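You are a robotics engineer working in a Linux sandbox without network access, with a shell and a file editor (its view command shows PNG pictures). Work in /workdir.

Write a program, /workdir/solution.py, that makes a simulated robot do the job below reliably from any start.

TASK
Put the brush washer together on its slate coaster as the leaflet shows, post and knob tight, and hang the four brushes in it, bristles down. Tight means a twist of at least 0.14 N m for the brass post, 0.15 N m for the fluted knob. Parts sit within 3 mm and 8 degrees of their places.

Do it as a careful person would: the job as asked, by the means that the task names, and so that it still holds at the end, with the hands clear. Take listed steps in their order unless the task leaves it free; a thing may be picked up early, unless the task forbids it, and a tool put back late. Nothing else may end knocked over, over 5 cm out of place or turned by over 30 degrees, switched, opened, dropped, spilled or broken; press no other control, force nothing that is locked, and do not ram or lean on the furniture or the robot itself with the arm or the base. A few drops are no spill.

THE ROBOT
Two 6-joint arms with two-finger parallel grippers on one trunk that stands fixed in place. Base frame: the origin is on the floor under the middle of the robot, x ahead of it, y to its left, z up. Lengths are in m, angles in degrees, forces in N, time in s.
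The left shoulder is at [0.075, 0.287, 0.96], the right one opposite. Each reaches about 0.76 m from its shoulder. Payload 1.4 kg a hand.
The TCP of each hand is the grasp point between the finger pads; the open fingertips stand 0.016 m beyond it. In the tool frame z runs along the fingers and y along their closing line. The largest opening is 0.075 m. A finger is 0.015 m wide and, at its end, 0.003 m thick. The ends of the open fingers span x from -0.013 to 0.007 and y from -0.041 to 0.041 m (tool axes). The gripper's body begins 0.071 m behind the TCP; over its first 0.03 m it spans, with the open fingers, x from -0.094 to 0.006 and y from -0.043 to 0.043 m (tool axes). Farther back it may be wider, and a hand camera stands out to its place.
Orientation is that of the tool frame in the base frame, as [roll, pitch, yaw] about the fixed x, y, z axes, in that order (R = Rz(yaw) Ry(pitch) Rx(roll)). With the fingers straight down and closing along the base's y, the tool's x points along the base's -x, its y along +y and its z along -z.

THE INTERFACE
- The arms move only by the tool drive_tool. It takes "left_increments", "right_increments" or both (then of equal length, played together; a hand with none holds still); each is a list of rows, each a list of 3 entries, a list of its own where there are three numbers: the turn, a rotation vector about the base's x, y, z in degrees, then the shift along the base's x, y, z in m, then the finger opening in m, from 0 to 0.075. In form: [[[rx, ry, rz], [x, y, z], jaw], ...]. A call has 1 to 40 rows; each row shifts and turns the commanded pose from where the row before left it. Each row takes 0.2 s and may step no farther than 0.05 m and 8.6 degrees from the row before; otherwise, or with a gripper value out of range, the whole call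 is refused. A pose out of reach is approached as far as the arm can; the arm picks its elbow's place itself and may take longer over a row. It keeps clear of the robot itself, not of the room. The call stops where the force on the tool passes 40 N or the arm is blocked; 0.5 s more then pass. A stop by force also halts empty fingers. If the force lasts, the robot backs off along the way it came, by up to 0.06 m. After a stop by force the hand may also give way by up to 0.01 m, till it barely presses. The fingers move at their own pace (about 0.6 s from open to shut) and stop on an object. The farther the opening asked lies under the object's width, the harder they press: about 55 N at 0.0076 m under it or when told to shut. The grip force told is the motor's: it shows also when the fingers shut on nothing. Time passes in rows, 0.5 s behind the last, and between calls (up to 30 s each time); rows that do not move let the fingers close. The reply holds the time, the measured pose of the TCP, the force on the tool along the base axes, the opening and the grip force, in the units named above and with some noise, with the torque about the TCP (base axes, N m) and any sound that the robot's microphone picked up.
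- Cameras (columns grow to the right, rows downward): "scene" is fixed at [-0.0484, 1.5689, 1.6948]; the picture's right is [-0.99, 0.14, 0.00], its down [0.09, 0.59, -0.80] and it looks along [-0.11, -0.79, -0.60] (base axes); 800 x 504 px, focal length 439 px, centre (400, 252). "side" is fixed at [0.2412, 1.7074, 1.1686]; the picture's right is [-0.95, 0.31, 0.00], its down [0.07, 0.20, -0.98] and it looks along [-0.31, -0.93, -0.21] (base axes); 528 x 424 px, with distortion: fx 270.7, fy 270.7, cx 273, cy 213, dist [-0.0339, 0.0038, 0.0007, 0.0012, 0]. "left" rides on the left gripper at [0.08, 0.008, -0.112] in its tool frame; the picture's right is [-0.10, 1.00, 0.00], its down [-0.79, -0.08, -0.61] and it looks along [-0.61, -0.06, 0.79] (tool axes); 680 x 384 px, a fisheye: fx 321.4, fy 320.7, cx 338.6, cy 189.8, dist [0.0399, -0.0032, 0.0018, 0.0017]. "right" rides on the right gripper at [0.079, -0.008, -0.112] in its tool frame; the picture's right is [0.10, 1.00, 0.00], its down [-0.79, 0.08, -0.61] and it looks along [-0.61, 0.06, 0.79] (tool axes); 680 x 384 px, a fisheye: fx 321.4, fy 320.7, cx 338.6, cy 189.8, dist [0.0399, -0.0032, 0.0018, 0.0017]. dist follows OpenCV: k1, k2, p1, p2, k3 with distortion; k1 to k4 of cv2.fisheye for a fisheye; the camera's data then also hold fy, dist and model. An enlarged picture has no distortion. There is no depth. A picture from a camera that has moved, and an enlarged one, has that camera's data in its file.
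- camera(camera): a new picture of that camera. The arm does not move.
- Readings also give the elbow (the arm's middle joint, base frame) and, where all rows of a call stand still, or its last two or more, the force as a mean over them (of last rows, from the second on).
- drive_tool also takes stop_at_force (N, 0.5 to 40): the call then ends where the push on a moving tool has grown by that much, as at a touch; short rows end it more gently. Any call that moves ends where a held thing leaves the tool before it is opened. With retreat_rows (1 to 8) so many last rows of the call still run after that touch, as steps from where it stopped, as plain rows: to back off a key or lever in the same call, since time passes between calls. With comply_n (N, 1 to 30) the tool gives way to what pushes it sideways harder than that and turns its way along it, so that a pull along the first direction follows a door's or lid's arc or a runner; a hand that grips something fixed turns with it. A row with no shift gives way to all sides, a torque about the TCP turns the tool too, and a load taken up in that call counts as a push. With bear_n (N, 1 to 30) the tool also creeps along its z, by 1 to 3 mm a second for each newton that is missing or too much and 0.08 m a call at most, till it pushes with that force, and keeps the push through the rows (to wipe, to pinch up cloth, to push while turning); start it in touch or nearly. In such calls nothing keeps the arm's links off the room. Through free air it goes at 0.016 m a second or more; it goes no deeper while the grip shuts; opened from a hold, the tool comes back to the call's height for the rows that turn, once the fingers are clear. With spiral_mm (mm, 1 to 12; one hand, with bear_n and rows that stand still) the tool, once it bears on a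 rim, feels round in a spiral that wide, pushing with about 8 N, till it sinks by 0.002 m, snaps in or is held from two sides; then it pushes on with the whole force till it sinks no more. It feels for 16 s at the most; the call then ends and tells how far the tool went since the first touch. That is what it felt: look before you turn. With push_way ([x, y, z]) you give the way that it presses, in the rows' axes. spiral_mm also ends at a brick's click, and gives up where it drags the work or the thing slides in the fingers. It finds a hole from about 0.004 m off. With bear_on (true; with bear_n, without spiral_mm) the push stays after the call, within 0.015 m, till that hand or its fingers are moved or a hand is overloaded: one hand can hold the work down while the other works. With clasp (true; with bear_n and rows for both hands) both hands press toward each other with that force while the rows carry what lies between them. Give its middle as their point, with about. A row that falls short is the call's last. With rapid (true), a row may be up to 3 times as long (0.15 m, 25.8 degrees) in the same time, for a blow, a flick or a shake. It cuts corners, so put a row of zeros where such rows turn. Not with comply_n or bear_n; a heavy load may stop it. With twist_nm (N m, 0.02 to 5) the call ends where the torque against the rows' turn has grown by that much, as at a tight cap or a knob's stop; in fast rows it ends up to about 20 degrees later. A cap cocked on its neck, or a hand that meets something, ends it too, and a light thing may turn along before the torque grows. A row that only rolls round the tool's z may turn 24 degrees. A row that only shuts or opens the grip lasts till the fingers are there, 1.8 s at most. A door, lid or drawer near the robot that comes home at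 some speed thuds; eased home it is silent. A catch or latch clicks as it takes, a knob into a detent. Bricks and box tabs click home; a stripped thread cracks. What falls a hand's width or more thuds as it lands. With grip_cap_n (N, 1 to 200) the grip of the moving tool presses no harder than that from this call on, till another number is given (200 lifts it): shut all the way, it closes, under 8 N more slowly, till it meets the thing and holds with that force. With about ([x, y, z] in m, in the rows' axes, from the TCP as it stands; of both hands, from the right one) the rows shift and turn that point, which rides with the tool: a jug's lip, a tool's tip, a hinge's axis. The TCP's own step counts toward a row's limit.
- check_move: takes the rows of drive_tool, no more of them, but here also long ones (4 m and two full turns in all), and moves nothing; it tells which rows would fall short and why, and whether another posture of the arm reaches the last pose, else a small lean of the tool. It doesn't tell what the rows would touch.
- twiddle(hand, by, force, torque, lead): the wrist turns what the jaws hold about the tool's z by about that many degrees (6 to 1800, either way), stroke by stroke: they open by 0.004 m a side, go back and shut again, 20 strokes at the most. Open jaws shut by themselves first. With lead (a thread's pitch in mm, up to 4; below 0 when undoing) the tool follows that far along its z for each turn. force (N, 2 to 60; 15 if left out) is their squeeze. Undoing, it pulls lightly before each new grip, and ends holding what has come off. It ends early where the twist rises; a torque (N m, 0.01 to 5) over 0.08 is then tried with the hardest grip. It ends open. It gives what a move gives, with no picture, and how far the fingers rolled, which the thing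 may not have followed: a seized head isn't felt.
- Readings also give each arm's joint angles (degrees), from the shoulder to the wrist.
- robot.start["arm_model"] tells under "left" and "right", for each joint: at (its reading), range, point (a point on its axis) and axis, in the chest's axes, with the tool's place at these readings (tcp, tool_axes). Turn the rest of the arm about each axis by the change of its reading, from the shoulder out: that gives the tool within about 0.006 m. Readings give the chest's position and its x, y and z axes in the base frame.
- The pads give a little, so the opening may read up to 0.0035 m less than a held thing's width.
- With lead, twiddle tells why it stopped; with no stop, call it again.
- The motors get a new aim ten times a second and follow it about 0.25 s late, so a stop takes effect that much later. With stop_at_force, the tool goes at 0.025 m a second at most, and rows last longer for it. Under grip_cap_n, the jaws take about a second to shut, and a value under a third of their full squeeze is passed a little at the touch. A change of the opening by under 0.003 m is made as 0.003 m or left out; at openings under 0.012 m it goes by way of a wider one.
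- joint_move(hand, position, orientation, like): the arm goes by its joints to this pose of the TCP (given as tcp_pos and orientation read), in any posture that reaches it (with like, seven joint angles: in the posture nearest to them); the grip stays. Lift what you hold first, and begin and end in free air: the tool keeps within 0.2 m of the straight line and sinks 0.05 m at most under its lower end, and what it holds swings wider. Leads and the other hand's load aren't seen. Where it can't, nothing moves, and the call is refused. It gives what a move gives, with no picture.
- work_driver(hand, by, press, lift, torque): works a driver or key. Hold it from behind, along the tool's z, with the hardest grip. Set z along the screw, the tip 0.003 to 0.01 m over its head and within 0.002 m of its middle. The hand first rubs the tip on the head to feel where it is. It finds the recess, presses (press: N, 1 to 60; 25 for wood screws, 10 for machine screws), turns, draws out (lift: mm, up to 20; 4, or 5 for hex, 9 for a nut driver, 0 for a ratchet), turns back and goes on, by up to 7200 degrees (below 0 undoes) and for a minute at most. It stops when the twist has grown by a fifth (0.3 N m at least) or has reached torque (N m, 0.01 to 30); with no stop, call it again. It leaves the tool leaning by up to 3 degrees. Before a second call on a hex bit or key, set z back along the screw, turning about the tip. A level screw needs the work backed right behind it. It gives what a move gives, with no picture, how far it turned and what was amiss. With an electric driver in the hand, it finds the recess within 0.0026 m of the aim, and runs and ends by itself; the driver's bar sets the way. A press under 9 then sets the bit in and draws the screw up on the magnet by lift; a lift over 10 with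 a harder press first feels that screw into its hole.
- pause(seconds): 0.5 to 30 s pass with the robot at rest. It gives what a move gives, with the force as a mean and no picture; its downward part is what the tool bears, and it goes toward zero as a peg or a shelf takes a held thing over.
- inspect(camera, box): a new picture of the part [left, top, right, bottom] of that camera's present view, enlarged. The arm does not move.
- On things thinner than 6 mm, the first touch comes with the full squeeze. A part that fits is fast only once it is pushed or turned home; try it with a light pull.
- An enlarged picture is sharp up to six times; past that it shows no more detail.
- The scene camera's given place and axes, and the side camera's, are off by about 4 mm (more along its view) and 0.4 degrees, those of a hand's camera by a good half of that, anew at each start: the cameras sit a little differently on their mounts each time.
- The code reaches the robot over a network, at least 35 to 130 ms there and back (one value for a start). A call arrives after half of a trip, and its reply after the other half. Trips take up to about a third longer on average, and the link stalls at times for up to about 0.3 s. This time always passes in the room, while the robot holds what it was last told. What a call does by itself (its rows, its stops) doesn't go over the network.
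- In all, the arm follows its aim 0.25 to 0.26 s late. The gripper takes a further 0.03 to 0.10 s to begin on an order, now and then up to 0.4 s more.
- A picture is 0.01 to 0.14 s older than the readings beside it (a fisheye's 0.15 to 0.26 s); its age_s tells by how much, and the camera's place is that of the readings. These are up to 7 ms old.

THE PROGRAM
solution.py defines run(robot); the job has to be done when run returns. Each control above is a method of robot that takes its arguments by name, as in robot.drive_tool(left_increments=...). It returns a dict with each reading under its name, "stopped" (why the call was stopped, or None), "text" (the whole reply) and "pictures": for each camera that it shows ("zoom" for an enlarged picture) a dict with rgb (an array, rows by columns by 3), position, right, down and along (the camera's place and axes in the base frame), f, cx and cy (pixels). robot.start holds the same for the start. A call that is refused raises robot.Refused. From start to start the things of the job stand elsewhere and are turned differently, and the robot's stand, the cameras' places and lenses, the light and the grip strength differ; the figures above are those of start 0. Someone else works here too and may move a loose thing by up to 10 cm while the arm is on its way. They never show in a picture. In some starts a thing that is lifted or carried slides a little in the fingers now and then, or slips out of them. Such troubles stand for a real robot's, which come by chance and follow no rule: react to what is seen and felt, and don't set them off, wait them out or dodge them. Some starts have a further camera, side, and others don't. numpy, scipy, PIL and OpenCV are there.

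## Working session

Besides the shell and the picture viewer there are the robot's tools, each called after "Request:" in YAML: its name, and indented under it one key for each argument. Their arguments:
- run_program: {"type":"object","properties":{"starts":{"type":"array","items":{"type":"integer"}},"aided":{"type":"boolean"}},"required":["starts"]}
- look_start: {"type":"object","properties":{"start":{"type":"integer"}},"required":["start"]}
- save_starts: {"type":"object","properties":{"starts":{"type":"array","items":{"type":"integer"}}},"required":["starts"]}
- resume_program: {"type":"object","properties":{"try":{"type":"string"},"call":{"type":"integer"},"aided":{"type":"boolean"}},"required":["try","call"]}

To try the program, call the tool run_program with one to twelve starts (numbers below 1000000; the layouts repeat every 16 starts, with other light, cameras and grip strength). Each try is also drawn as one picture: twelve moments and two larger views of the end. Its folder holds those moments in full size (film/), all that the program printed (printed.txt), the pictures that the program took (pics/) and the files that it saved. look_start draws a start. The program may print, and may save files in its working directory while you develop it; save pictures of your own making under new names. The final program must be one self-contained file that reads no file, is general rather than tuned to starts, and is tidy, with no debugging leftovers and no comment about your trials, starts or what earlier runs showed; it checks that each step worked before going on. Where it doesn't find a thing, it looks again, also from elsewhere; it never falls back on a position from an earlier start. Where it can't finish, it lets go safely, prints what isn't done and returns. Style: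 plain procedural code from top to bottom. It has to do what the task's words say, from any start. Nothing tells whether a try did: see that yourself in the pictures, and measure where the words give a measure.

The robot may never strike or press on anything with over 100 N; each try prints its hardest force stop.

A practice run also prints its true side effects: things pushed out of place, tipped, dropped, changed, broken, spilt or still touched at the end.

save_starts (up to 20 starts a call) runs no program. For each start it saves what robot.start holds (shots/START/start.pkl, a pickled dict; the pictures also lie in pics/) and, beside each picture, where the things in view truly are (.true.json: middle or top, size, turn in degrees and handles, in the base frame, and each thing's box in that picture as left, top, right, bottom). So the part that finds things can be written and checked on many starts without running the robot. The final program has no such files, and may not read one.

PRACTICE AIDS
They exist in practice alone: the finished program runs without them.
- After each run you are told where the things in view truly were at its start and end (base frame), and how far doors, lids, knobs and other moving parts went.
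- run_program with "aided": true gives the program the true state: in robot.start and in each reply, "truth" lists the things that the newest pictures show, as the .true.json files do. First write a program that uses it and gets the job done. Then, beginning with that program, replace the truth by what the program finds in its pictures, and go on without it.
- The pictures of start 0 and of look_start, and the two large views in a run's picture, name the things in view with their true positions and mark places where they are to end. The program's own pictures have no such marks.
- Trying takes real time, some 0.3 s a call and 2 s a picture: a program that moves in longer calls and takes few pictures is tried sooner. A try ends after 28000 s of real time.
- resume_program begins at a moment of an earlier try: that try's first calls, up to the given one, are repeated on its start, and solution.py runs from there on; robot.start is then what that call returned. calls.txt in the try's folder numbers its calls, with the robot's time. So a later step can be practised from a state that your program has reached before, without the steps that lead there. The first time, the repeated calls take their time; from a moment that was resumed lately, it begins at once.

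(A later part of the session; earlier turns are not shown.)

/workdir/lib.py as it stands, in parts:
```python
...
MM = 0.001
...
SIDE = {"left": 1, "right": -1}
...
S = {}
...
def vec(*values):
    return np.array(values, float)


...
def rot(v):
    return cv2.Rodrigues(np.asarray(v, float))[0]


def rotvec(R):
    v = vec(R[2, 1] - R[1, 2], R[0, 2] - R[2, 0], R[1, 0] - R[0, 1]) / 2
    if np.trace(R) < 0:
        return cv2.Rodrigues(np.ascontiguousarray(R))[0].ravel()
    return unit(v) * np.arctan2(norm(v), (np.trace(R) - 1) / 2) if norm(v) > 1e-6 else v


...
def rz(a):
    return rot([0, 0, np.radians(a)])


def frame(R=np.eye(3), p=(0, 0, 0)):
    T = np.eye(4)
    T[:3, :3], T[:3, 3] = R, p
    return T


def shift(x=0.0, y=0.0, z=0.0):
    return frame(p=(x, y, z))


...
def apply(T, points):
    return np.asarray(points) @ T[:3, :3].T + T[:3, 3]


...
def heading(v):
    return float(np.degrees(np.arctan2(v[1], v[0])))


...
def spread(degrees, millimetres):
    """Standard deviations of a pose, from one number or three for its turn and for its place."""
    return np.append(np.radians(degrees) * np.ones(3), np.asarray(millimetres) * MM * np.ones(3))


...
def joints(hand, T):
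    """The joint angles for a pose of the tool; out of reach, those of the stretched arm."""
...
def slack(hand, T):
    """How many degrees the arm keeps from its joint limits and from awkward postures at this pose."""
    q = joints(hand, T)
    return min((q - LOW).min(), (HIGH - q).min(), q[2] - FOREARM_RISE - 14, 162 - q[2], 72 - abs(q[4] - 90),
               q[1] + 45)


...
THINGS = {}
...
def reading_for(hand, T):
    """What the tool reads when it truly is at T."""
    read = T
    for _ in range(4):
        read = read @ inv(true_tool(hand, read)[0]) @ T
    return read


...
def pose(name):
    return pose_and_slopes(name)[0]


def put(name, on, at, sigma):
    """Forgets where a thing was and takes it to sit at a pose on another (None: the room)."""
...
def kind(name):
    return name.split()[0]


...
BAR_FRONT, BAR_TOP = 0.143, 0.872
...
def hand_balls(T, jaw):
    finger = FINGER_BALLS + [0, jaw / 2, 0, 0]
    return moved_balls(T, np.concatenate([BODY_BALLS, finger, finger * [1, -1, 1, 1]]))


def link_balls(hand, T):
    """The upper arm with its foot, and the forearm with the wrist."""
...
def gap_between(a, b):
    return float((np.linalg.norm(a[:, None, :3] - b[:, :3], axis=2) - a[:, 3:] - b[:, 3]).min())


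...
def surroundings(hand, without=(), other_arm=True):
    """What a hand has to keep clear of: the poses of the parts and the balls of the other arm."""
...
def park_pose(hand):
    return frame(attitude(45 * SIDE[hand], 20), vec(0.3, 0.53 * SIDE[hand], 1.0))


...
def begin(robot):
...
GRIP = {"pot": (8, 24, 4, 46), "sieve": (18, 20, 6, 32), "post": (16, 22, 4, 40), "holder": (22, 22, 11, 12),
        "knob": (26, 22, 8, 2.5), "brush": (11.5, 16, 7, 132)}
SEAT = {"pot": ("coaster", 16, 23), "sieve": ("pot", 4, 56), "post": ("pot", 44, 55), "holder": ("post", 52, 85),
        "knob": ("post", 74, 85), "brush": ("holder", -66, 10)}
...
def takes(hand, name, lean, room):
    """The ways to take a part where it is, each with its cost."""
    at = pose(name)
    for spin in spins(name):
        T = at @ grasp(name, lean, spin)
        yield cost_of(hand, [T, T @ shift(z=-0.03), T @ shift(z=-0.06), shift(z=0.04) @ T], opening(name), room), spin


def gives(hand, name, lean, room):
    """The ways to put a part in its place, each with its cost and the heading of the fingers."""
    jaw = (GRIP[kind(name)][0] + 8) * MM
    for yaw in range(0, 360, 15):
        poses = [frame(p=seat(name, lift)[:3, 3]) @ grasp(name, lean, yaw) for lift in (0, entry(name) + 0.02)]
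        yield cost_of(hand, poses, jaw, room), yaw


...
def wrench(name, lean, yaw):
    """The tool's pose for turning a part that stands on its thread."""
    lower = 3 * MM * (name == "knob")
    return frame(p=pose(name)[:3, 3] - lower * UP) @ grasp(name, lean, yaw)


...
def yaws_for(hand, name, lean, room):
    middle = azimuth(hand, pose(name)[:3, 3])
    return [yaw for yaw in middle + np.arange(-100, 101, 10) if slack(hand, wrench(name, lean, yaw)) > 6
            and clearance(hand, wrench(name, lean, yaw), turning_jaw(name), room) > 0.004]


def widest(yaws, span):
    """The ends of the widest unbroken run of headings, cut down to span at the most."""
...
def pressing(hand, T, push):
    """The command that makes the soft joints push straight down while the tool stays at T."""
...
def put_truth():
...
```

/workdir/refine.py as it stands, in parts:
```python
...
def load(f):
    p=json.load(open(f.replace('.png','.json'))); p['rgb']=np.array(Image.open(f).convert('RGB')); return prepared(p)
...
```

```bash
cd /workdir && cat > t.py <<'E'
from lib import *
st,th,_=pickle.load(open('runs/010_start4/ck_t5.pkl','rb')); S.update(st); THINGS.update(th)
for lean,push,yaw in ((20,22,-13),(20,22,-70),(40,11,-11),(40,22,-11),(40,22,-67),(30,22,-20),(30,18,-20)):
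    T=wrench('post',lean,yaw); r=reading_for('left',T); a=pressing('left',T,push)
    print(lean,push,yaw,'off',(a-r)[:3,3]/MM,np.degrees(rotvec(a[:3,:3]@r[:3,:3].T)),'q',joints('left',r),joints('left',a))
E
python3 t.py; sed -n 1,200p runs/015_start4/calls.txt | tail -14 | cut -c1-250
```

```text
20 22 -13 off [-71.14  55.65 -66.8 ] [12.71 16.65 -0.58] q [ 39.53  23.68 106.62  26.84 100.22  32.33] [ 39.53  30.6  112.31  35.11  99.32  31.93]
20 22 -70 off [-64.5   53.53 -63.73] [12.76 14.74  0.32] q [ 37.01  24.01 106.07  28.34  80.45 -23.92] [ 37.01  30.81 111.6   35.46  81.8  -23.87]
40 11 -11 off [-48.29  39.2  -53.07] [ 9.6  12.09 -1.41] q [ 44.45  13.53 127.73  -1.19 111.94  34.29] [ 44.45  16.96 130.97   7.37 109.83  33.93]
40 22 -11 off [-102.36   84.02  -88.35] [18.92 24.42 -2.4 ] q [ 44.45  13.53 127.73  -1.19 111.94  34.29] [ 44.45  20.38 134.22  15.93 107.72  33.58]
40 22 -67 off [-99.4   77.96 -83.82] [19.09 22.26  1.82] q [ 31.92  13.97 127.25  -0.3   69.52 -20.45] [ 31.92  20.71 133.57  15.7   74.27 -20.65]
30 22 -20 off [-91.95  73.14 -76.88] [16.4  21.27 -1.06] q [ 40.81  16.92 119.04  10.82 101.51  25.62] [ 40.81  23.81 125.27  24.43  99.76  25.13]
30 18 -20 off [-74.17  58.93 -67.19] [13.45 17.38 -0.91] q [ 40.81  16.92 119.04  10.82 101.51  25.62] [ 40.81  22.56 124.14  21.96 100.08  25.22]
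187 208.7 s drive_tool
188 209.7 s drive_tool
189 210.8 s drive_tool
190 211.9 s drive_tool
191 212.9 s drive_tool
192 214.0 s drive_tool
193 215.0 s drive_tool
194 215.9 s drive_tool
195 217.0 s drive_tool
196 218.0 s drive_tool
197 218.9 s drive_tool
198 219.7 s drive_tool
199 220.7 s drive_tool
200 220.8 s inspect
```

```bash
cd /workdir && tail -14 runs/015_start4/calls.txt; cat > solution.py <<'E'
import numpy as np
def run(robot):
    rows = [[[0.93, 1.23, -0.1], [-0.0054, 0.0045, -0.0035], 0.0]] * 10
    print(robot.check_move(left_increments=rows)["text"][:900])
    for k in range(10):
        r = robot.drive_tool(left_increments=rows[:1] + [[[0, 0, 0], [0, 0, 0], 0.0]] * 2)
        print(k, r["left_tcp_pos"], r["left_orientation"], r["left_mean force"], r["left_wrist_torque"], r["stopped"])
    print(r["text"])
    print(robot.check_move(left_increments=rows)["text"][:900])
E
```

```text
280 302.4 s inspect
281 305.4 s drive_tool
282 305.4 s inspect
283 306.6 s drive_tool
284 309.2 s drive_tool
285 310.4 s drive_tool
286 311.4 s drive_tool
287 312.4 s drive_tool
288 313.3 s drive_tool
289 314.3 s drive_tool
290 315.3 s drive_tool
291 319.1 s drive_tool
292 320.1 s drive_tool
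293 320.1 s inspect
```

Request:
resume_program:
  try: "015_start4"
  call: 284

```text
start 4: the program crashed; ended at 314 s after 5 calls; force stops 0; side effects: bw post is still touched; picture: runs/016_start4/film.png
truly, at the start (base frame, m): slate coaster middle [0.385, 0.06, 0.751], turned -43.0 degrees; steel rinsing pot middle [0.331, 0.241, 0.768], turned 101.0 degrees; sieve plate middle [0.472, 0.268, 0.76], turned 76.0 degrees; brush holder middle [0.361, 0.384, 0.751], turned 165.0 degrees; wash brush middle [0.554, -0.111, 0.76], turned -92.0 degrees; wash brush middle [0.552, -0.154, 0.76], turned -92.0 degrees; wash brush middle [0.55, -0.198, 0.76], turned -92.0 degrees; wash brush middle [0.548, -0.242, 0.76], turned -92.0 degrees; brass post middle [0.522, 0.371, 0.788], turned -130.0 degrees; fluted knob middle [0.601, -0.001, 0.749], turned 171.0 degrees; post block middle [0.522, 0.371, 0.752], turned -130.0 degrees; brush rest middle [0.551, -0.176, 0.751], turned -2.0 degrees
truly, at the end (base frame, m): slate coaster middle [0.384, 0.059, 0.751], turned -44.0 degrees; steel rinsing pot middle [0.383, 0.059, 0.784], turned 115.0 degrees; sieve plate middle [0.384, 0.06, 0.78], turned 65.0 degrees; brush holder middle [0.361, 0.384, 0.751], turned 165.0 degrees; wash brush middle [0.554, -0.111, 0.76], turned -92.0 degrees; wash brush middle [0.552, -0.154, 0.76], turned -92.0 degrees; wash brush middle [0.55, -0.198, 0.76], turned -92.0 degrees; wash brush middle [0.548, -0.242, 0.76], turned -92.0 degrees; brass post middle [0.383, 0.06, 0.843], turned -131.0 degrees; fluted knob middle [0.601, -0.001, 0.749], turned 171.0 degrees; brush rest middle [0.551, -0.176, 0.751], turned -2.0 degrees; post block middle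 [0.515, 0.37, 0.752], turned -130.0 degrees; leaflet middle [0.717, 0.271, 0.873], turned -91.0 degrees
left hand would fall short: row 4, 5, 6, 7, 8, 9, 10 (row 4: the arm would meet the robot's body; short by 0.008 m and 2.0 degrees; no clear posture reaches the last pose from here; it does with the tool turned by [-8.0, 12.0, -2.0] degrees about the base axes)
0 [0.3709, 0.0426, 0.8526] [-170.2, 42.4, -178.5] [3.27, -2.85, 11.88] [0.21, 0.36, 0.0] None
1 [0.3699, 0.0422, 0.8527] [-169.9, 42.5, -178.5] [4.53, -3.21, 11.63] [0.24, 0.35, -0.02] None
2 [0.3694, 0.0421, 0.8524] [-169.8, 42.5, -178.5] [4.07, -2.85, 12.11] [0.18, 0.33, 0.01] None
Traceback (most recent call last):
  File "solution.py", line 7, in run
    print(k, r["left_tcp_pos"], r["left_orientation"], r["left_mean force"], r["left_wrist_torque"], r["stopped"])
                                                       ~^^^^^^^^^^^^^^^^^^^
KeyError: 'left_mean force'
```

```bash
cd /workdir && cat > solution.py <<'E'
import numpy as np
def run(robot):
    rows = [[[0.93, 1.23, -0.1], [-0.0054, 0.0045, -0.0035], 0.0]] * 10
    still = [[[0, 0, 0], [0, 0, 0], 0.0]] * 2
    r = robot.drive_tool(left_increments=rows)
    print(r["text"]); print({k: v for k, v in r.items() if k not in ("text", "pictures") and not k.startswith(("left", "right"))})
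    back = [[[-0.93, -1.23, 0.1], [0.0054, -0.0045, 0.0035], 0.0]]
    for k in range(14):
        r = robot.drive_tool(left_increments=back + still)
        print(k, r["left_tcp_pos"], r["left_orientation"], r.get("left_mean force"), r["left_wrist_torque"], r["stopped"])
E
```

```text
(no output)
```

Request:
resume_program:
  try: "015_start4"
  call: 284

```text
start 4: the program ran to its end; ended at 327 s after 15 calls; force stops 0; side effects: bw post is still touched; picture: runs/017_start4/film.png
truly, at the start (base frame, m): slate coaster middle [0.385, 0.06, 0.751], turned -43.0 degrees; steel rinsing pot middle [0.331, 0.241, 0.768], turned 101.0 degrees; sieve plate middle [0.472, 0.268, 0.76], turned 76.0 degrees; brush holder middle [0.361, 0.384, 0.751], turned 165.0 degrees; wash brush middle [0.554, -0.111, 0.76], turned -92.0 degrees; wash brush middle [0.552, -0.154, 0.76], turned -92.0 degrees; wash brush middle [0.55, -0.198, 0.76], turned -92.0 degrees; wash brush middle [0.548, -0.242, 0.76], turned -92.0 degrees; brass post middle [0.522, 0.371, 0.788], turned -130.0 degrees; fluted knob middle [0.601, -0.001, 0.749], turned 171.0 degrees; post block middle [0.522, 0.371, 0.752], turned -130.0 degrees; brush rest middle [0.551, -0.176, 0.751], turned -2.0 degrees
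truly, at the end (base frame, m): slate coaster middle [0.385, 0.059, 0.752], turned -44.0 degrees; steel rinsing pot middle [0.386, 0.058, 0.784], turned 114.0 degrees; sieve plate middle [0.386, 0.058, 0.78], turned 64.0 degrees; brush holder middle [0.361, 0.384, 0.751], turned 165.0 degrees; wash brush middle [0.554, -0.111, 0.76], turned -92.0 degrees; wash brush middle [0.552, -0.154, 0.76], turned -92.0 degrees; wash brush middle [0.55, -0.198, 0.76], turned -92.0 degrees; wash brush middle [0.548, -0.242, 0.76], turned -92.0 degrees; brass post middle [0.386, 0.058, 0.843], turned -132.0 degrees; fluted knob middle [0.601, -0.001, 0.749], turned 171.0 degrees; brush rest middle [0.551, -0.176, 0.751], turned -2.0 degrees; post block middle [0.515, 0.37, 0.752], turned -130.0 degrees; leaflet middle [0.717, 0.271, 0.873], turned -91.0 degrees
clock: 310.6
left_tcp_pos: [0.3697, 0.0428, 0.8523]
left_orientation: [-169.8, 42.4, -178.4]
left_ft_force: [3.6, -2.5, 13.2]
left_wrist_torque: [0.26, 0.37, 0.06]
left_gripper_width: 0.0148
left_grasp_force: 59.2
left_joint angles: [44.9, 13.5, 0.0, 128.6, -0.9, 111.1, 35.0]
left_elbow: [0.1178, 0.2418, 1.217]
left hand out of reach, approached as far as the arm can: row 4 (row 4: the arm would meet the robot's body; short by 0.006 m and 1.0 degrees)
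right_tcp_pos: [0.3863, -0.3847, 0.9604]
right_orientation: [-179.8, 16.7, 171.4]
right_ft_force: [0.6, 0.2, -1.1]
right_wrist_torque: [-0.02, 0.0, 0.0]
right_gripper_width: 0.0751
right_grasp_force: 0.1
right_joint angles: [-14.5, 8.4, 0.0, 99.3, 55.6, 88.5, -5.7]
right_elbow: [0.1171, -0.315, 1.2209]
left joints allow a turn about the tool's z of: [160.0, 0.0]
chest position: [-0.0001, -0.0, 0.9601]
chest axes: [[1.0, 0.0, 0.0001], [0.0, 1.0, 0.0001], [-0.0001, -0.0001, 1.0]]
{'stopped': None, 'clock': 310.6, 'chest position': [-0.0001, -0.0, 0.9601], 'chest axes': [[1.0, 0.0, 0.0001], [0.0, 1.0, 0.0001], [-0.0001, -0.0001, 1.0]]}
0 [0.37, 0.043, 0.8526] [-169.8, 42.6, -178.3] [2.5, -2.14, 11.88] [0.19, 0.32, 0.0] None
1 [0.3702, 0.043, 0.8528] [-169.9, 42.6, -178.3] [2.07, -0.84, 9.38] [0.09, 0.19, 0.0] None
2 [0.3713, 0.0429, 0.8527] [-170.2, 42.5, -178.4] [0.54, 0.33, 9.97] [0.06, 0.24, 0.0] None
3 [0.3714, 0.0423, 0.8538] [-170.1, 42.7, -178.4] [2.65, -0.97, 9.48] [0.09, 0.41, -0.05] None
4 [0.3728, 0.0424, 0.8539] [-170.0, 42.9, -178.2] [0.71, 0.13, 9.72] [0.1, 0.42, -0.02] None
5 [0.3733, 0.0425, 0.854] [-170.0, 43.0, -178.2] [-0.96, 0.31, 10.44] [0.08, 0.36, 0.02] None
6 [0.3736, 0.0424, 0.8543] [-170.1, 43.1, -178.2] [-2.71, 3.75, 9.46] [-0.11, 0.11, -0.07] None
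7 [0.3742, 0.0428, 0.8544] [-170.2, 43.2, -178.2] [-2.56, 2.48, 10.64] [0.0, 0.3, -0.03] None
8 [0.3743, 0.0426, 0.8546] [-170.2, 43.3, -178.2] [-2.95, 3.36, 11.23] [-0.01, 0.35, -0.07] None
9 [0.3753, 0.0427, 0.8547] [-170.3, 43.5, -178.2] [-6.07, 5.33, 10.17] [0.01, 0.17, -0.04] None
10 [0.3768, 0.0416, 0.855] [-170.4, 43.8, -178.3] [-5.62, 4.54, 12.15] [-0.03, 0.44, -0.14] None
11 [0.3773, 0.0417, 0.8553] [-170.5, 43.9, -178.5] [-6.44, 5.93, 12.03] [-0.11, 0.44, -0.1] None
12 [0.3779, 0.0417, 0.8553] [-170.8, 44.1, -178.8] [-8.57, 8.73, 12.89] [0.0, 0.49, -0.14] None
13 [0.3788, 0.0415, 0.8556] [-171.1, 44.4, -178.8] [-10.81, 9.95, 14.28] [-0.11, 0.54, -0.08] None
```

```bash
cd /workdir && cat > t.py <<'E'
from lib import *
st,th,_=pickle.load(open('runs/010_start4/ck_t5.pkl','rb')); S.update(st); THINGS.update(th)
def bar(hand,T,jaw=0.015):
    b=np.concatenate([hand_balls(T,jaw),link_balls(hand,T)[1]])
    g=(np.maximum(b[:, 0] - BAR_FRONT, b[:, 2] - BAR_TOP) - b[:, 3]); return g.min()/MM, b[g.argmin()]*1000
T=wrench('post',40,-11); a=pressing('left',T,11)
for k in range(0,7):
    A=frame(rot(np.radians([0.93,1.23,-0.1])*k)@a[:3,:3],a[:3,3]+k*vec(-0.0054,0.0045,-0.0035))
    print(k,bar('left',A), gap_between(hand_balls(A,0.015),link_balls('left',A)[0])/MM)
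for yaw in (-13,-40,-70): print(bar('left',pressing('left',wrench('post',20,yaw),22)))
E
python3 t.py; cat lay.py | head -30; python3 -c "
import json,glob
print(json.load(open(glob.glob('/workdir/shots/4/pics/*scene*.true.json')[0]))) " | cut -c1-900
```

```text
0 (np.float64(28.0817629518385), array([195.08,  94.8 , 860.83,  24.  ])) 179.8383655245355
1 (np.float64(23.94278115100678), array([190.94,  98.6 , 860.39,  24.  ])) 174.76034471892382
2 (np.float64(19.867820044871497), array([186.87, 102.34, 859.91,  24.  ])) 169.79354240886803
3 (np.float64(15.85591590430551), array([182.86, 106.03, 859.39,  24.  ])) 164.93922001168974
4 (np.float64(11.906059137502165), array([178.91, 109.67, 858.82,  24.  ])) 160.19875325335678
5 (np.float64(8.017195024272858), array([175.02, 113.27, 858.21,  24.  ])) 155.57364474853645
6 (np.float64(4.188224483167489), array([171.19, 116.81, 857.56,  24.  ])) 151.0655369102359
(np.float64(43.23930605107467), array([210.24,  98.19, 891.43,  24.  ]))
(np.float64(61.44086035459802), array([228.44, 151.61, 897.31,  24.  ]))
(np.float64(110.42914391436892), array([277.43, 192.66, 895.55,  24.  ]))
import pickle,json,numpy as np,glob
from PIL import Image
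for s in range(16):
    st=pickle.load(open(f'shots/{s}/start.pkl','rb'))
    t=json.load(open(f'shots/{s}/pics/000_scene.true.json'))['things']
    print('==',s,list(st['pictures']),st['left_tcp_pos'],st['right_tcp_pos'],st['chest position'],st['pictures']['scene']['position'],st['pictures']['scene']['f'])
    print('   ','; '.join(f"{x['name'].split()[-1]} {x['centre']} {x['yaw']:.0f}" for x in t))
    print('   ',[x['size'] for x in t if x['name']!='wash brush'] )
ims=[Image.open(f'shots/{s}/pics/000_scene.png') for s in range(16)]
W=Image.new('RGB',(4*480,4*302))
for i,im in enumerate(ims): W.paste(im.resize((480,302)),(i%4*480,i//4*302))
W.save('m.png')
{'time_s': 0.0, 'things': [{'name': 'slate coaster', 'centre': [0.385, 0.06, 0.751], 'size': [0.137, 0.137, 0.023], 'yaw': -43.0, 'tilt': 0, 'foot_top_z': [0.74, 0.763], 'box': [199, 166, 237, 191]}, {'name': 'steel rinsing pot', 'centre': [0.331, 0.241, 0.768], 'size': [0.093, 0.093, 0.056], 'yaw': 101.0, 'tilt': 0, 'foot_top_z': [0.74, 0.796], 'box': [202, 191, 233, 219]}, {'name': 'sieve plate', 'centre': [0.472, 0.268, 0.76], 'size': [0.082, 0.082, 0.04], 'yaw': 76.0, 'tilt': 0, 'foot_top_z': [0.74, 0.78], 'box': [164, 205, 189, 224]}, {'name': 'brush holder', 'centre': [0.361, 0.384, 0.751], 'size': [0.078, 0.078, 0.022], 'yaw': 165.0, 'tilt': 0, 'foot_top_z': [0.74, 0.762], 'box': [187, 229, 209, 247]}, {'name': 'wash brush', 'centre': [0.554, -0.111, 0.76], 'size': [0.013, 0.013, 0.17], 'yaw': -92.0, 'tilt': 90, 'foot_top_z': [0.753, 0.767], 'box': [167, 150, 207, 153]}, {'name': 
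```

```bash
cd /workdir && cat > off.py <<'E'
import lib, json, pickle, glob
from lib import *
class Fake:
    def __init__(self, s):
        self.start = pickle.load(open(f'shots/{s}/start.pkl','rb'))
        things = []
        for f in sorted(glob.glob(f'shots/{s}/pics/*.true.json'), key=lambda f: 'scene' not in f):
            for t in json.load(open(f))['things']:
                if not any(t['name'] == u['name'] and t['centre'] == u['centre'] for u in things): things.append(t)
        self.start['truth'] = things
def load(s, upto=0):
    begin(Fake(s)); put_truth()
    for name in ("pot", "sieve", "post", "holder", "knob")[:upto]:
        on, height, _ = SEAT[name]
        put(name, on, shift(z=height * MM), spread(0.1, 0.1))
    for h in SIDE: S[h]["read"] = S[h]["aim"] = park_pose(h)
lib.log = lambda *a: None
E
cat > t.py <<'E'
from off import *
def bar(hand,T,jaw=0.02):
    b=np.concatenate([hand_balls(T,jaw),link_balls(hand,T)[1]])
    return (np.maximum(b[:, 0] - BAR_FRONT, b[:, 2] - BAR_TOP) - b[:, 3]).min()
for s in range(16):
  for name,upto in (("post",3),("knob",5)):
    load(s,upto); out=[]
    for hand in SIDE:
        room=surroundings(hand,[name],other_arm=False)
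        for lean in (0,10,20,30,40,50):
            ys=yaws_for(hand,name,lean,room)
            ok=[y for y in ys if slack(hand,pressing(hand,wrench(name,lean,y),18))>4 and bar(hand,pressing(hand,wrench(name,lean,y),18))>0.024]
            a,b=widest(ys,400),widest(ok,400)
            if a[1]>a[0]: out.append("%s%d:%d/%d"%(hand[0],lean,a[1]-a[0],b[1]-b[0]))
    print(s,name,pose("coaster")[:2,3],*out)
E
python3 t.py
```

```text
0 post [ 0.39 -0.02] l0:200/200 l10:200/200 l20:200/200 l30:200/200 l40:180/180 l50:180/100 r0:200/200 r10:200/200 r20:200/200 r30:200/200 r40:180/110 r50:180/90
0 knob [ 0.39 -0.02] l0:50/50 l10:200/200 l20:200/200 l30:180/180 l40:160/160 l50:160/90 r0:200/200 r10:200/200 r20:200/200 r30:200/200 r40:180/180 r50:160/80
1 post [0.32 0.07] l0:200/200 l10:200/200 l20:200/100 l30:200/90 l40:110/70 l50:100/50 r0:200/200 r10:200/200 r20:200/119 r30:200/109 r40:130/89 r50:119/79
1 knob [0.32 0.07] l0:200/200 l10:200/200 l20:200/200 l30:200/200 l40:180/70 l50:90/50 r0:60/60 r10:200/200 r20:200/160 r30:180/99 r40:180/89 r50:109/69
2 post [0.35 0.  ] l0:200/200 l10:200/200 l20:200/200 l30:200/110 l40:180/90 l50:180/80 r0:200/200 r10:200/200 r20:200/200 r30:200/110 r40:180/90 r50:180/80
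2 knob [0.35 0.  ] l0:200/200 l10:200/200 l20:200/200 l30:200/130 l40:180/90 l50:180/80 r0:200/200 r10:200/200 r20:200/200 r30:200/130 r40:180/90 r50:180/80
3 post [0.24 0.04] l0:200/130 l10:200/80 l20:200/20 l30:80/30 l40:70/40 l50:50/30 r0:200/40 r10:200/30 r20:200/20 r30:90/20 r40:80/50 r50:70/40
3 knob [0.24 0.04] l0:200/170 l10:200/200 l20:200/200 l30:200/70 l40:180/50 l50:60/30 r0:200/140 r10:200/200 r20:200/200 r30:200/80 r40:180/50 r50:70/40
4 post [0.39 0.06] l0:200/200 l10:200/200 l20:200/200 l30:200/200 l40:180/100 l50:180/80 r0:40/40 r10:200/200 r20:200/200 r30:180/180 r40:180/180 r50:160/90
4 knob [0.39 0.06] l0:200/200 l10:200/200 l20:200/200 l30:200/200 l40:180/100 l50:160/70 r0:10/10 r10:180/180 r20:160/160 r30:160/160 r40:160/160 r50:160/100
5 post [0.38 0.07] l0:200/200 l10:200/200 l20:200/200 l30:200/200 l40:180/90 l50:180/80 r0:30/30 r10:200/200 r20:200/200 r30:180/180 r40:180/180 r50:160/100
5 knob [0.38 0.07] l0:200/200 l10:200/200 l20:200/200 l30:200/200 l40:180/100 l50:160/70 r0:10/10 r10:160/160 r20:160/160 r30:160/160 r40:160/160 r50:160/100
6 post [ 0.47 -0.2 ] l50:59/59 r0:200/200 r10:200/200 r20:200/200 r30:200/200 r40:180/180 r50:180/180
6 knob [ 0.47 -0.2 ] l50:59/59 r0:200/200 r10:200/200 r20:200/200 r30:200/200 r40:180/180 r50:180/180
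7 post [ 0.47 -0.03] l20:140/140 l30:140/140 l40:160/160 l50:140/140 r0:40/40 r10:200/200 r20:200/200 r30:180/180 r40:180/180 r50:160/160
7 knob [ 0.47 -0.03] l20:100/100 l30:120/120 l40:140/140 l50:140/140 r0:10/10 r10:180/180 r20:160/160 r30:160/160 r40:160/160 r50:160/160
8 post [0.43 0.03] l0:200/200 l10:200/200 l20:200/200 l30:200/200 l40:180/180 l50:180/180 r0:20/20 r10:200/200 r20:200/200 r30:180/180 r40:160/160 r50:160/160
8 knob [0.43 0.03] l0:60/60 l10:200/200 l20:200/200 l30:180/180 l40:180/180 l50:160/160 r10:120/120 r20:160/160 r30:160/160 r40:160/160 r50:160/160
9 post [0.45 0.06] l0:200/200 l10:200/200 l20:200/200 l30:200/200 l40:180/180 l50:180/180 r20:120/120 r30:140/140 r40:140/140 r50:140/140
9 knob [0.45 0.06] l0:59/59 l10:200/200 l20:200/200 l30:180/180 l40:180/180 l50:160/160 r20:80/80 r30:120/120 r40:140/140 r50:140/140
10 post [0.49 0.09] l0:60/60 l10:200/200 l20:200/200 l30:200/200 l40:180/180 l50:160/160 r30:80/80 r40:100/100 r50:120/120
10 knob [0.49 0.09] l0:20/20 l10:200/200 l20:180/180 l30:160/160 l40:160/160 l50:160/160 r30:60/60 r40:100/100 r50:120/120
11 post [ 0.39 -0.02] l0:200/200 l10:200/200 l20:200/200 l30:200/200 l40:180/180 l50:180/100 r0:200/200 r10:200/200 r20:200/200 r30:200/200 r40:180/180 r50:180/90
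11 knob [ 0.39 -0.02] l0:50/50 l10:200/200 l20:200/200 l30:180/180 l40:160/160 l50:160/90 r0:200/200 r10:200/200 r20:200/200 r30:200/200 r40:180/180 r50:160/80
12 post [ 0.46 -0.03] l10:30/30 l20:160/160 l30:160/160 l40:160/160 l50:160/160 r0:50/50 r10:200/200 r20:200/200 r30:180/180 r40:180/180 r50:160/160
12 knob [ 0.46 -0.03] l20:120/120 l30:140/140 l40:140/140 l50:140/140 r0:20/20 r10:200/200 r20:180/180 r30:160/160 r40:160/160 r50:160/160
13 post [ 0.53 -0.11] l40:59/59 l50:80/80 r0:10/10 r10:200/200 r20:180/180 r30:160/160 r40:160/160 r50:160/160
13 knob [ 0.53 -0.11] l40:40/40 l50:80/80 r20:140/140 r30:160/160 r40:160/160 r50:160/160
14 post [0.47 0.07] l0:60/60 l10:200/200 l20:200/200 l30:200/200 l40:180/180 l50:160/160 r20:20/20 r30:100/100 r40:120/120 r50:140/140
14 knob [0.47 0.07] l0:20/20 l10:200/200 l20:180/180 l30:160/160 l40:160/160 l50:160/160 r30:100/100 r40:120/120 r50:120/120
15 post [0.42 0.01] l0:90/90 l10:200/200 l20:200/200 l30:200/200 l40:180/180 l50:160/160 r0:60/60 r10:200/200 r20:200/200 r30:200/200 r40:180/180 r50:160/160
15 knob [0.42 0.01] l0:30/30 l10:200/200 l20:180/180 l30:180/180 l40:160/160 l50:160/160 r0:20/20 r10:200/200 r20:180/180 r30:160/160 r40:160/160 r50:160/160
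```

```bash
cd /workdir && cat > t.py <<'E'
from off import *
import sys,time
lib.GRIP["brush"]=(11,16,7,150)
for s in range(16):
    load(s,5); t=time.time()
    bs=[n for n in THINGS if kind(n)=="brush"]
    print(s,pose("coaster")[:2,3],'grips',[np.round(apply(pose(b),[0,0,.15])[:2],2).tolist() for b in bs],'dir %.0f'%heading(pose(bs[0])[:3,2]))
    for hand in SIDE:
        line=[]
        for b in bs:
            room=surroundings(hand,[b],other_arm=False)
            ok=[(lean,min(takes(hand,b,lean,room))[0]) for lean in range(50,140,10)]
            ok=[l for l,c in ok if c<np.inf]
            line.append("%s"%((min(ok),max(ok)) if ok else '-',))
        print('   ',hand,'take leans',*line)
        if all(l=='-' for l in line): continue
        for hy in (0,45):
            THINGS["holder"]["at"]=frame(rz(hy-heading(pose("post")[:3,0])),(0,0,.052))
            line=[]
            for ring in range(4):
                THINGS[bs[0]]["ring"]=ring; room=surroundings(hand,[bs[0]],other_arm=False)
                ok=[lean for lean in range(50,140,10) if min(gives(hand,bs[0],lean,room))[0]<np.inf]
                line.append("%s"%((min(ok),max(ok)) if ok else '-',))
            print('        give',hy,*line)
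E
python3 t.py
```

```text
0 [ 0.39 -0.02] grips [[0.55, -0.28], [0.55, -0.32], [0.54, -0.37], [0.53, -0.41]] dir -7
    left take leans - - - -
    right take leans (100, 130) (100, 130) (100, 130) (100, 130)
        give 0 (50, 90) (50, 90) (50, 90) (50, 90)
        give 45 (50, 90) (50, 90) (50, 90) (50, 90)
1 [0.32 0.07] grips [[0.49, -0.11], [0.49, -0.15], [0.49, -0.19], [0.5, -0.24]] dir 5
    left take leans (90, 130) (90, 130) (120, 130) -
        give 0 (50, 90) (50, 80) (50, 70) (50, 80)
        give 45 (50, 80) (50, 70) (50, 80) (50, 90)
    right take leans (90, 130) (90, 130) (90, 130) (90, 130)
        give 0 (50, 90) (50, 90) (50, 90) (50, 90)
        give 45 (50, 90) (50, 90) (50, 90) (50, 90)
2 [0.35 0.  ] grips [[0.48, -0.18], [0.48, -0.23], [0.49, -0.27], [0.49, -0.31]] dir 5
    left take leans (100, 130) (120, 130) - -
        give 0 (50, 90) (50, 90) (50, 90) (50, 90)
        give 45 (50, 90) (50, 90) (50, 90) (50, 90)
    right take leans (90, 130) (90, 130) (90, 130) (90, 130)
        give 0 (50, 90) (50, 90) (50, 90) (50, 90)
        give 45 (50, 90) (50, 90) (50, 90) (50, 90)
3 [0.24 0.04] grips [[0.5, -0.19], [0.49, -0.23], [0.49, -0.27], [0.48, -0.32]] dir -7
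    left take leans (100, 130) (130, 130) - -
        give 0 (50, 80) (50, 70) (50, 70) (50, 70)
        give 45 (50, 70) (50, 70) (50, 70) (50, 80)
    right take leans (80, 130) (80, 130) (80, 130) (90, 130)
        give 0 (50, 90) (50, 90) (50, 90) (50, 80)
        give 45 (50, 90) (50, 90) (50, 90) (50, 90)
4 [0.39 0.06] grips [[0.62, -0.11], [0.62, -0.16], [0.61, -0.2], [0.61, -0.24]] dir -2
    left take leans - - - -
    right take leans (110, 130) (110, 130) (110, 130) (110, 130)
        give 0 (50, 90) (50, 90) (50, 90) (50, 90)
        give 45 (50, 90) (50, 90) (50, 90) (50, 90)
5 [0.38 0.07] grips [[0.43, -0.19], [0.41, -0.22], [0.39, -0.26], [0.36, -0.3]] dir -32
    left take leans (110, 130) (120, 130) (120, 130) (130, 130)
        give 0 (50, 90) (50, 90) (50, 90) (50, 90)
        give 45 (50, 90) (50, 90) (50, 90) (50, 90)
    right take leans (60, 130) (60, 130) (60, 130) (60, 130)
        give 0 (50, 90) (50, 90) (50, 90) (50, 90)
        give 45 (50, 90) (50, 90) (50, 90) (50, 90)
6 [ 0.47 -0.2 ] grips [[0.5, -0.37], [0.5, -0.41], [0.5, -0.45], [0.5, -0.5]] dir 3
    left take leans - - - -
    right take leans (90, 130) (90, 130) (90, 130) (80, 130)
        give 0 (50, 90) (50, 90) (50, 90) (50, 90)
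        give 45 (50, 90) (50, 90) (50, 90) (50, 90)
7 [ 0.47 -0.03] grips [[0.48, -0.21], [0.48, -0.26], [0.49, -0.3], [0.49, -0.34]] dir 6
    left take leans (120, 130) - - -
        give 0 (50, 90) (50, 90) (50, 90) (50, 90)
        give 45 (50, 90) (50, 90) (50, 90) (50, 90)
    right take leans (90, 130) (90, 130) (90, 130) (90, 130)
        give 0 (50, 90) (50, 90) (50, 90) (50, 90)
        give 45 (50, 90) (50, 90) (50, 90) (50, 90)
8 [0.43 0.03] grips [[0.51, -0.13], [0.5, -0.17], [0.49, -0.21], [0.47, -0.26]] dir -17
    left take leans (120, 130) (120, 130) (130, 130) (130, 130)
        give 0 (50, 90) (50, 90) (50, 90) (50, 90)
        give 45 (50, 90) (50, 90) (50, 90) (50, 90)
    right take leans (80, 130) (80, 130) (80, 130) (80, 130)
        give 0 (50, 90) (50, 90) (50, 90) (50, 90)
        give 45 (50, 90) (50, 90) (50, 90) (50, 90)
9 [0.45 0.06] grips [[0.48, -0.18], [0.49, -0.22], [0.51, -0.26], [0.53, -0.3]] dir 25
    left take leans (80, 130) (90, 90) - -
        give 0 (50, 90) (50, 90) (50, 90) (50, 90)
        give 45 (50, 90) (50, 90) (50, 90) (50, 90)
    right take leans (90, 130) (80, 130) (80, 130) (80, 130)
        give 0 (50, 90) (50, 90) (50, 90) (50, 90)
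        give 45 (50, 90) (50, 90) (50, 90) (50, 90)
10 [0.49 0.09] grips [[0.57, -0.11], [0.56, -0.16], [0.55, -0.2], [0.53, -0.24]] dir -14
    left take leans (130, 130) (130, 130) - -
        give 0 (50, 90) (50, 90) (50, 90) (50, 90)
        give 45 (50, 90) (50, 90) (50, 90) (50, 90)
    right take leans (90, 130) (90, 130) (90, 130) (90, 130)
        give 0 (50, 100) (50, 100) (50, 90) (50, 90)
        give 45 (50, 100) (50, 100) (50, 90) (50, 100)
11 [ 0.39 -0.02] grips [[0.48, -0.24], [0.47, -0.28], [0.46, -0.32], [0.45, -0.37]] dir -15
    left take leans (130, 130) - - -
        give 0 (50, 90) (50, 90) (50, 90) (50, 90)
        give 45 (50, 90) (50, 90) (50, 90) (50, 90)
    right take leans (80, 130) (80, 130) (80, 130) (80, 130)
        give 0 (50, 90) (50, 90) (50, 90) (50, 90)
        give 45 (50, 90) (50, 90) (50, 90) (50, 90)
12 [ 0.46 -0.03] grips [[0.52, -0.18], [0.52, -0.22], [0.53, -0.27], [0.53, -0.31]] dir 7
    left take leans (100, 130) - - -
        give 0 (50, 90) (50, 90) (50, 90) (50, 90)
        give 45 (50, 90) (50, 90) (50, 90) (50, 90)
    right take leans (90, 130) (90, 130) (90, 130) (90, 130)
        give 0 (50, 90) (50, 90) (50, 90) (50, 90)
        give 45 (50, 90) (50, 90) (50, 90) (50, 90)
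13 [ 0.53 -0.11] grips [[0.46, -0.27], [0.46, -0.31], [0.45, -0.35], [0.45, -0.4]] dir -7
    left take leans (130, 130) - - -
        give 0 (60, 100) (50, 100) (50, 100) (60, 100)
        give 45 (60, 100) (50, 100) (60, 100) (60, 110)
    right take leans (80, 130) (80, 130) (80, 130) (80, 130)
        give 0 (50, 90) (50, 90) (50, 90) (50, 90)
        give 45 (50, 90) (50, 90) (50, 90) (50, 90)
14 [0.47 0.07] grips [[0.55, -0.13], [0.56, -0.17], [0.58, -0.21], [0.6, -0.25]] dir 21
    left take leans (90, 130) - - -
        give 0 (50, 90) (50, 90) (50, 90) (50, 90)
        give 45 (50, 90) (50, 90) (50, 90) (50, 90)
    right take leans (100, 130) (100, 130) (100, 130) (100, 130)
        give 0 (50, 100) (50, 100) (50, 90) (50, 90)
        give 45 (50, 100) (50, 90) (50, 90) (50, 90)
15 [0.42 0.01] grips [[0.51, -0.21], [0.49, -0.25], [0.47, -0.29], [0.45, -0.33]] dir -24
    left take leans (130, 130) - - -
        give 0 (50, 90) (50, 90) (50, 90) (50, 90)
        give 45 (50, 90) (50, 90) (50, 90) (50, 90)
    right take leans (80, 130) (80, 130) (80, 130) (80, 130)
        give 0 (50, 90) (50, 90) (50, 90) (50, 90)
        give 45 (50, 90) (50, 90) (50, 90) (50, 90)
```

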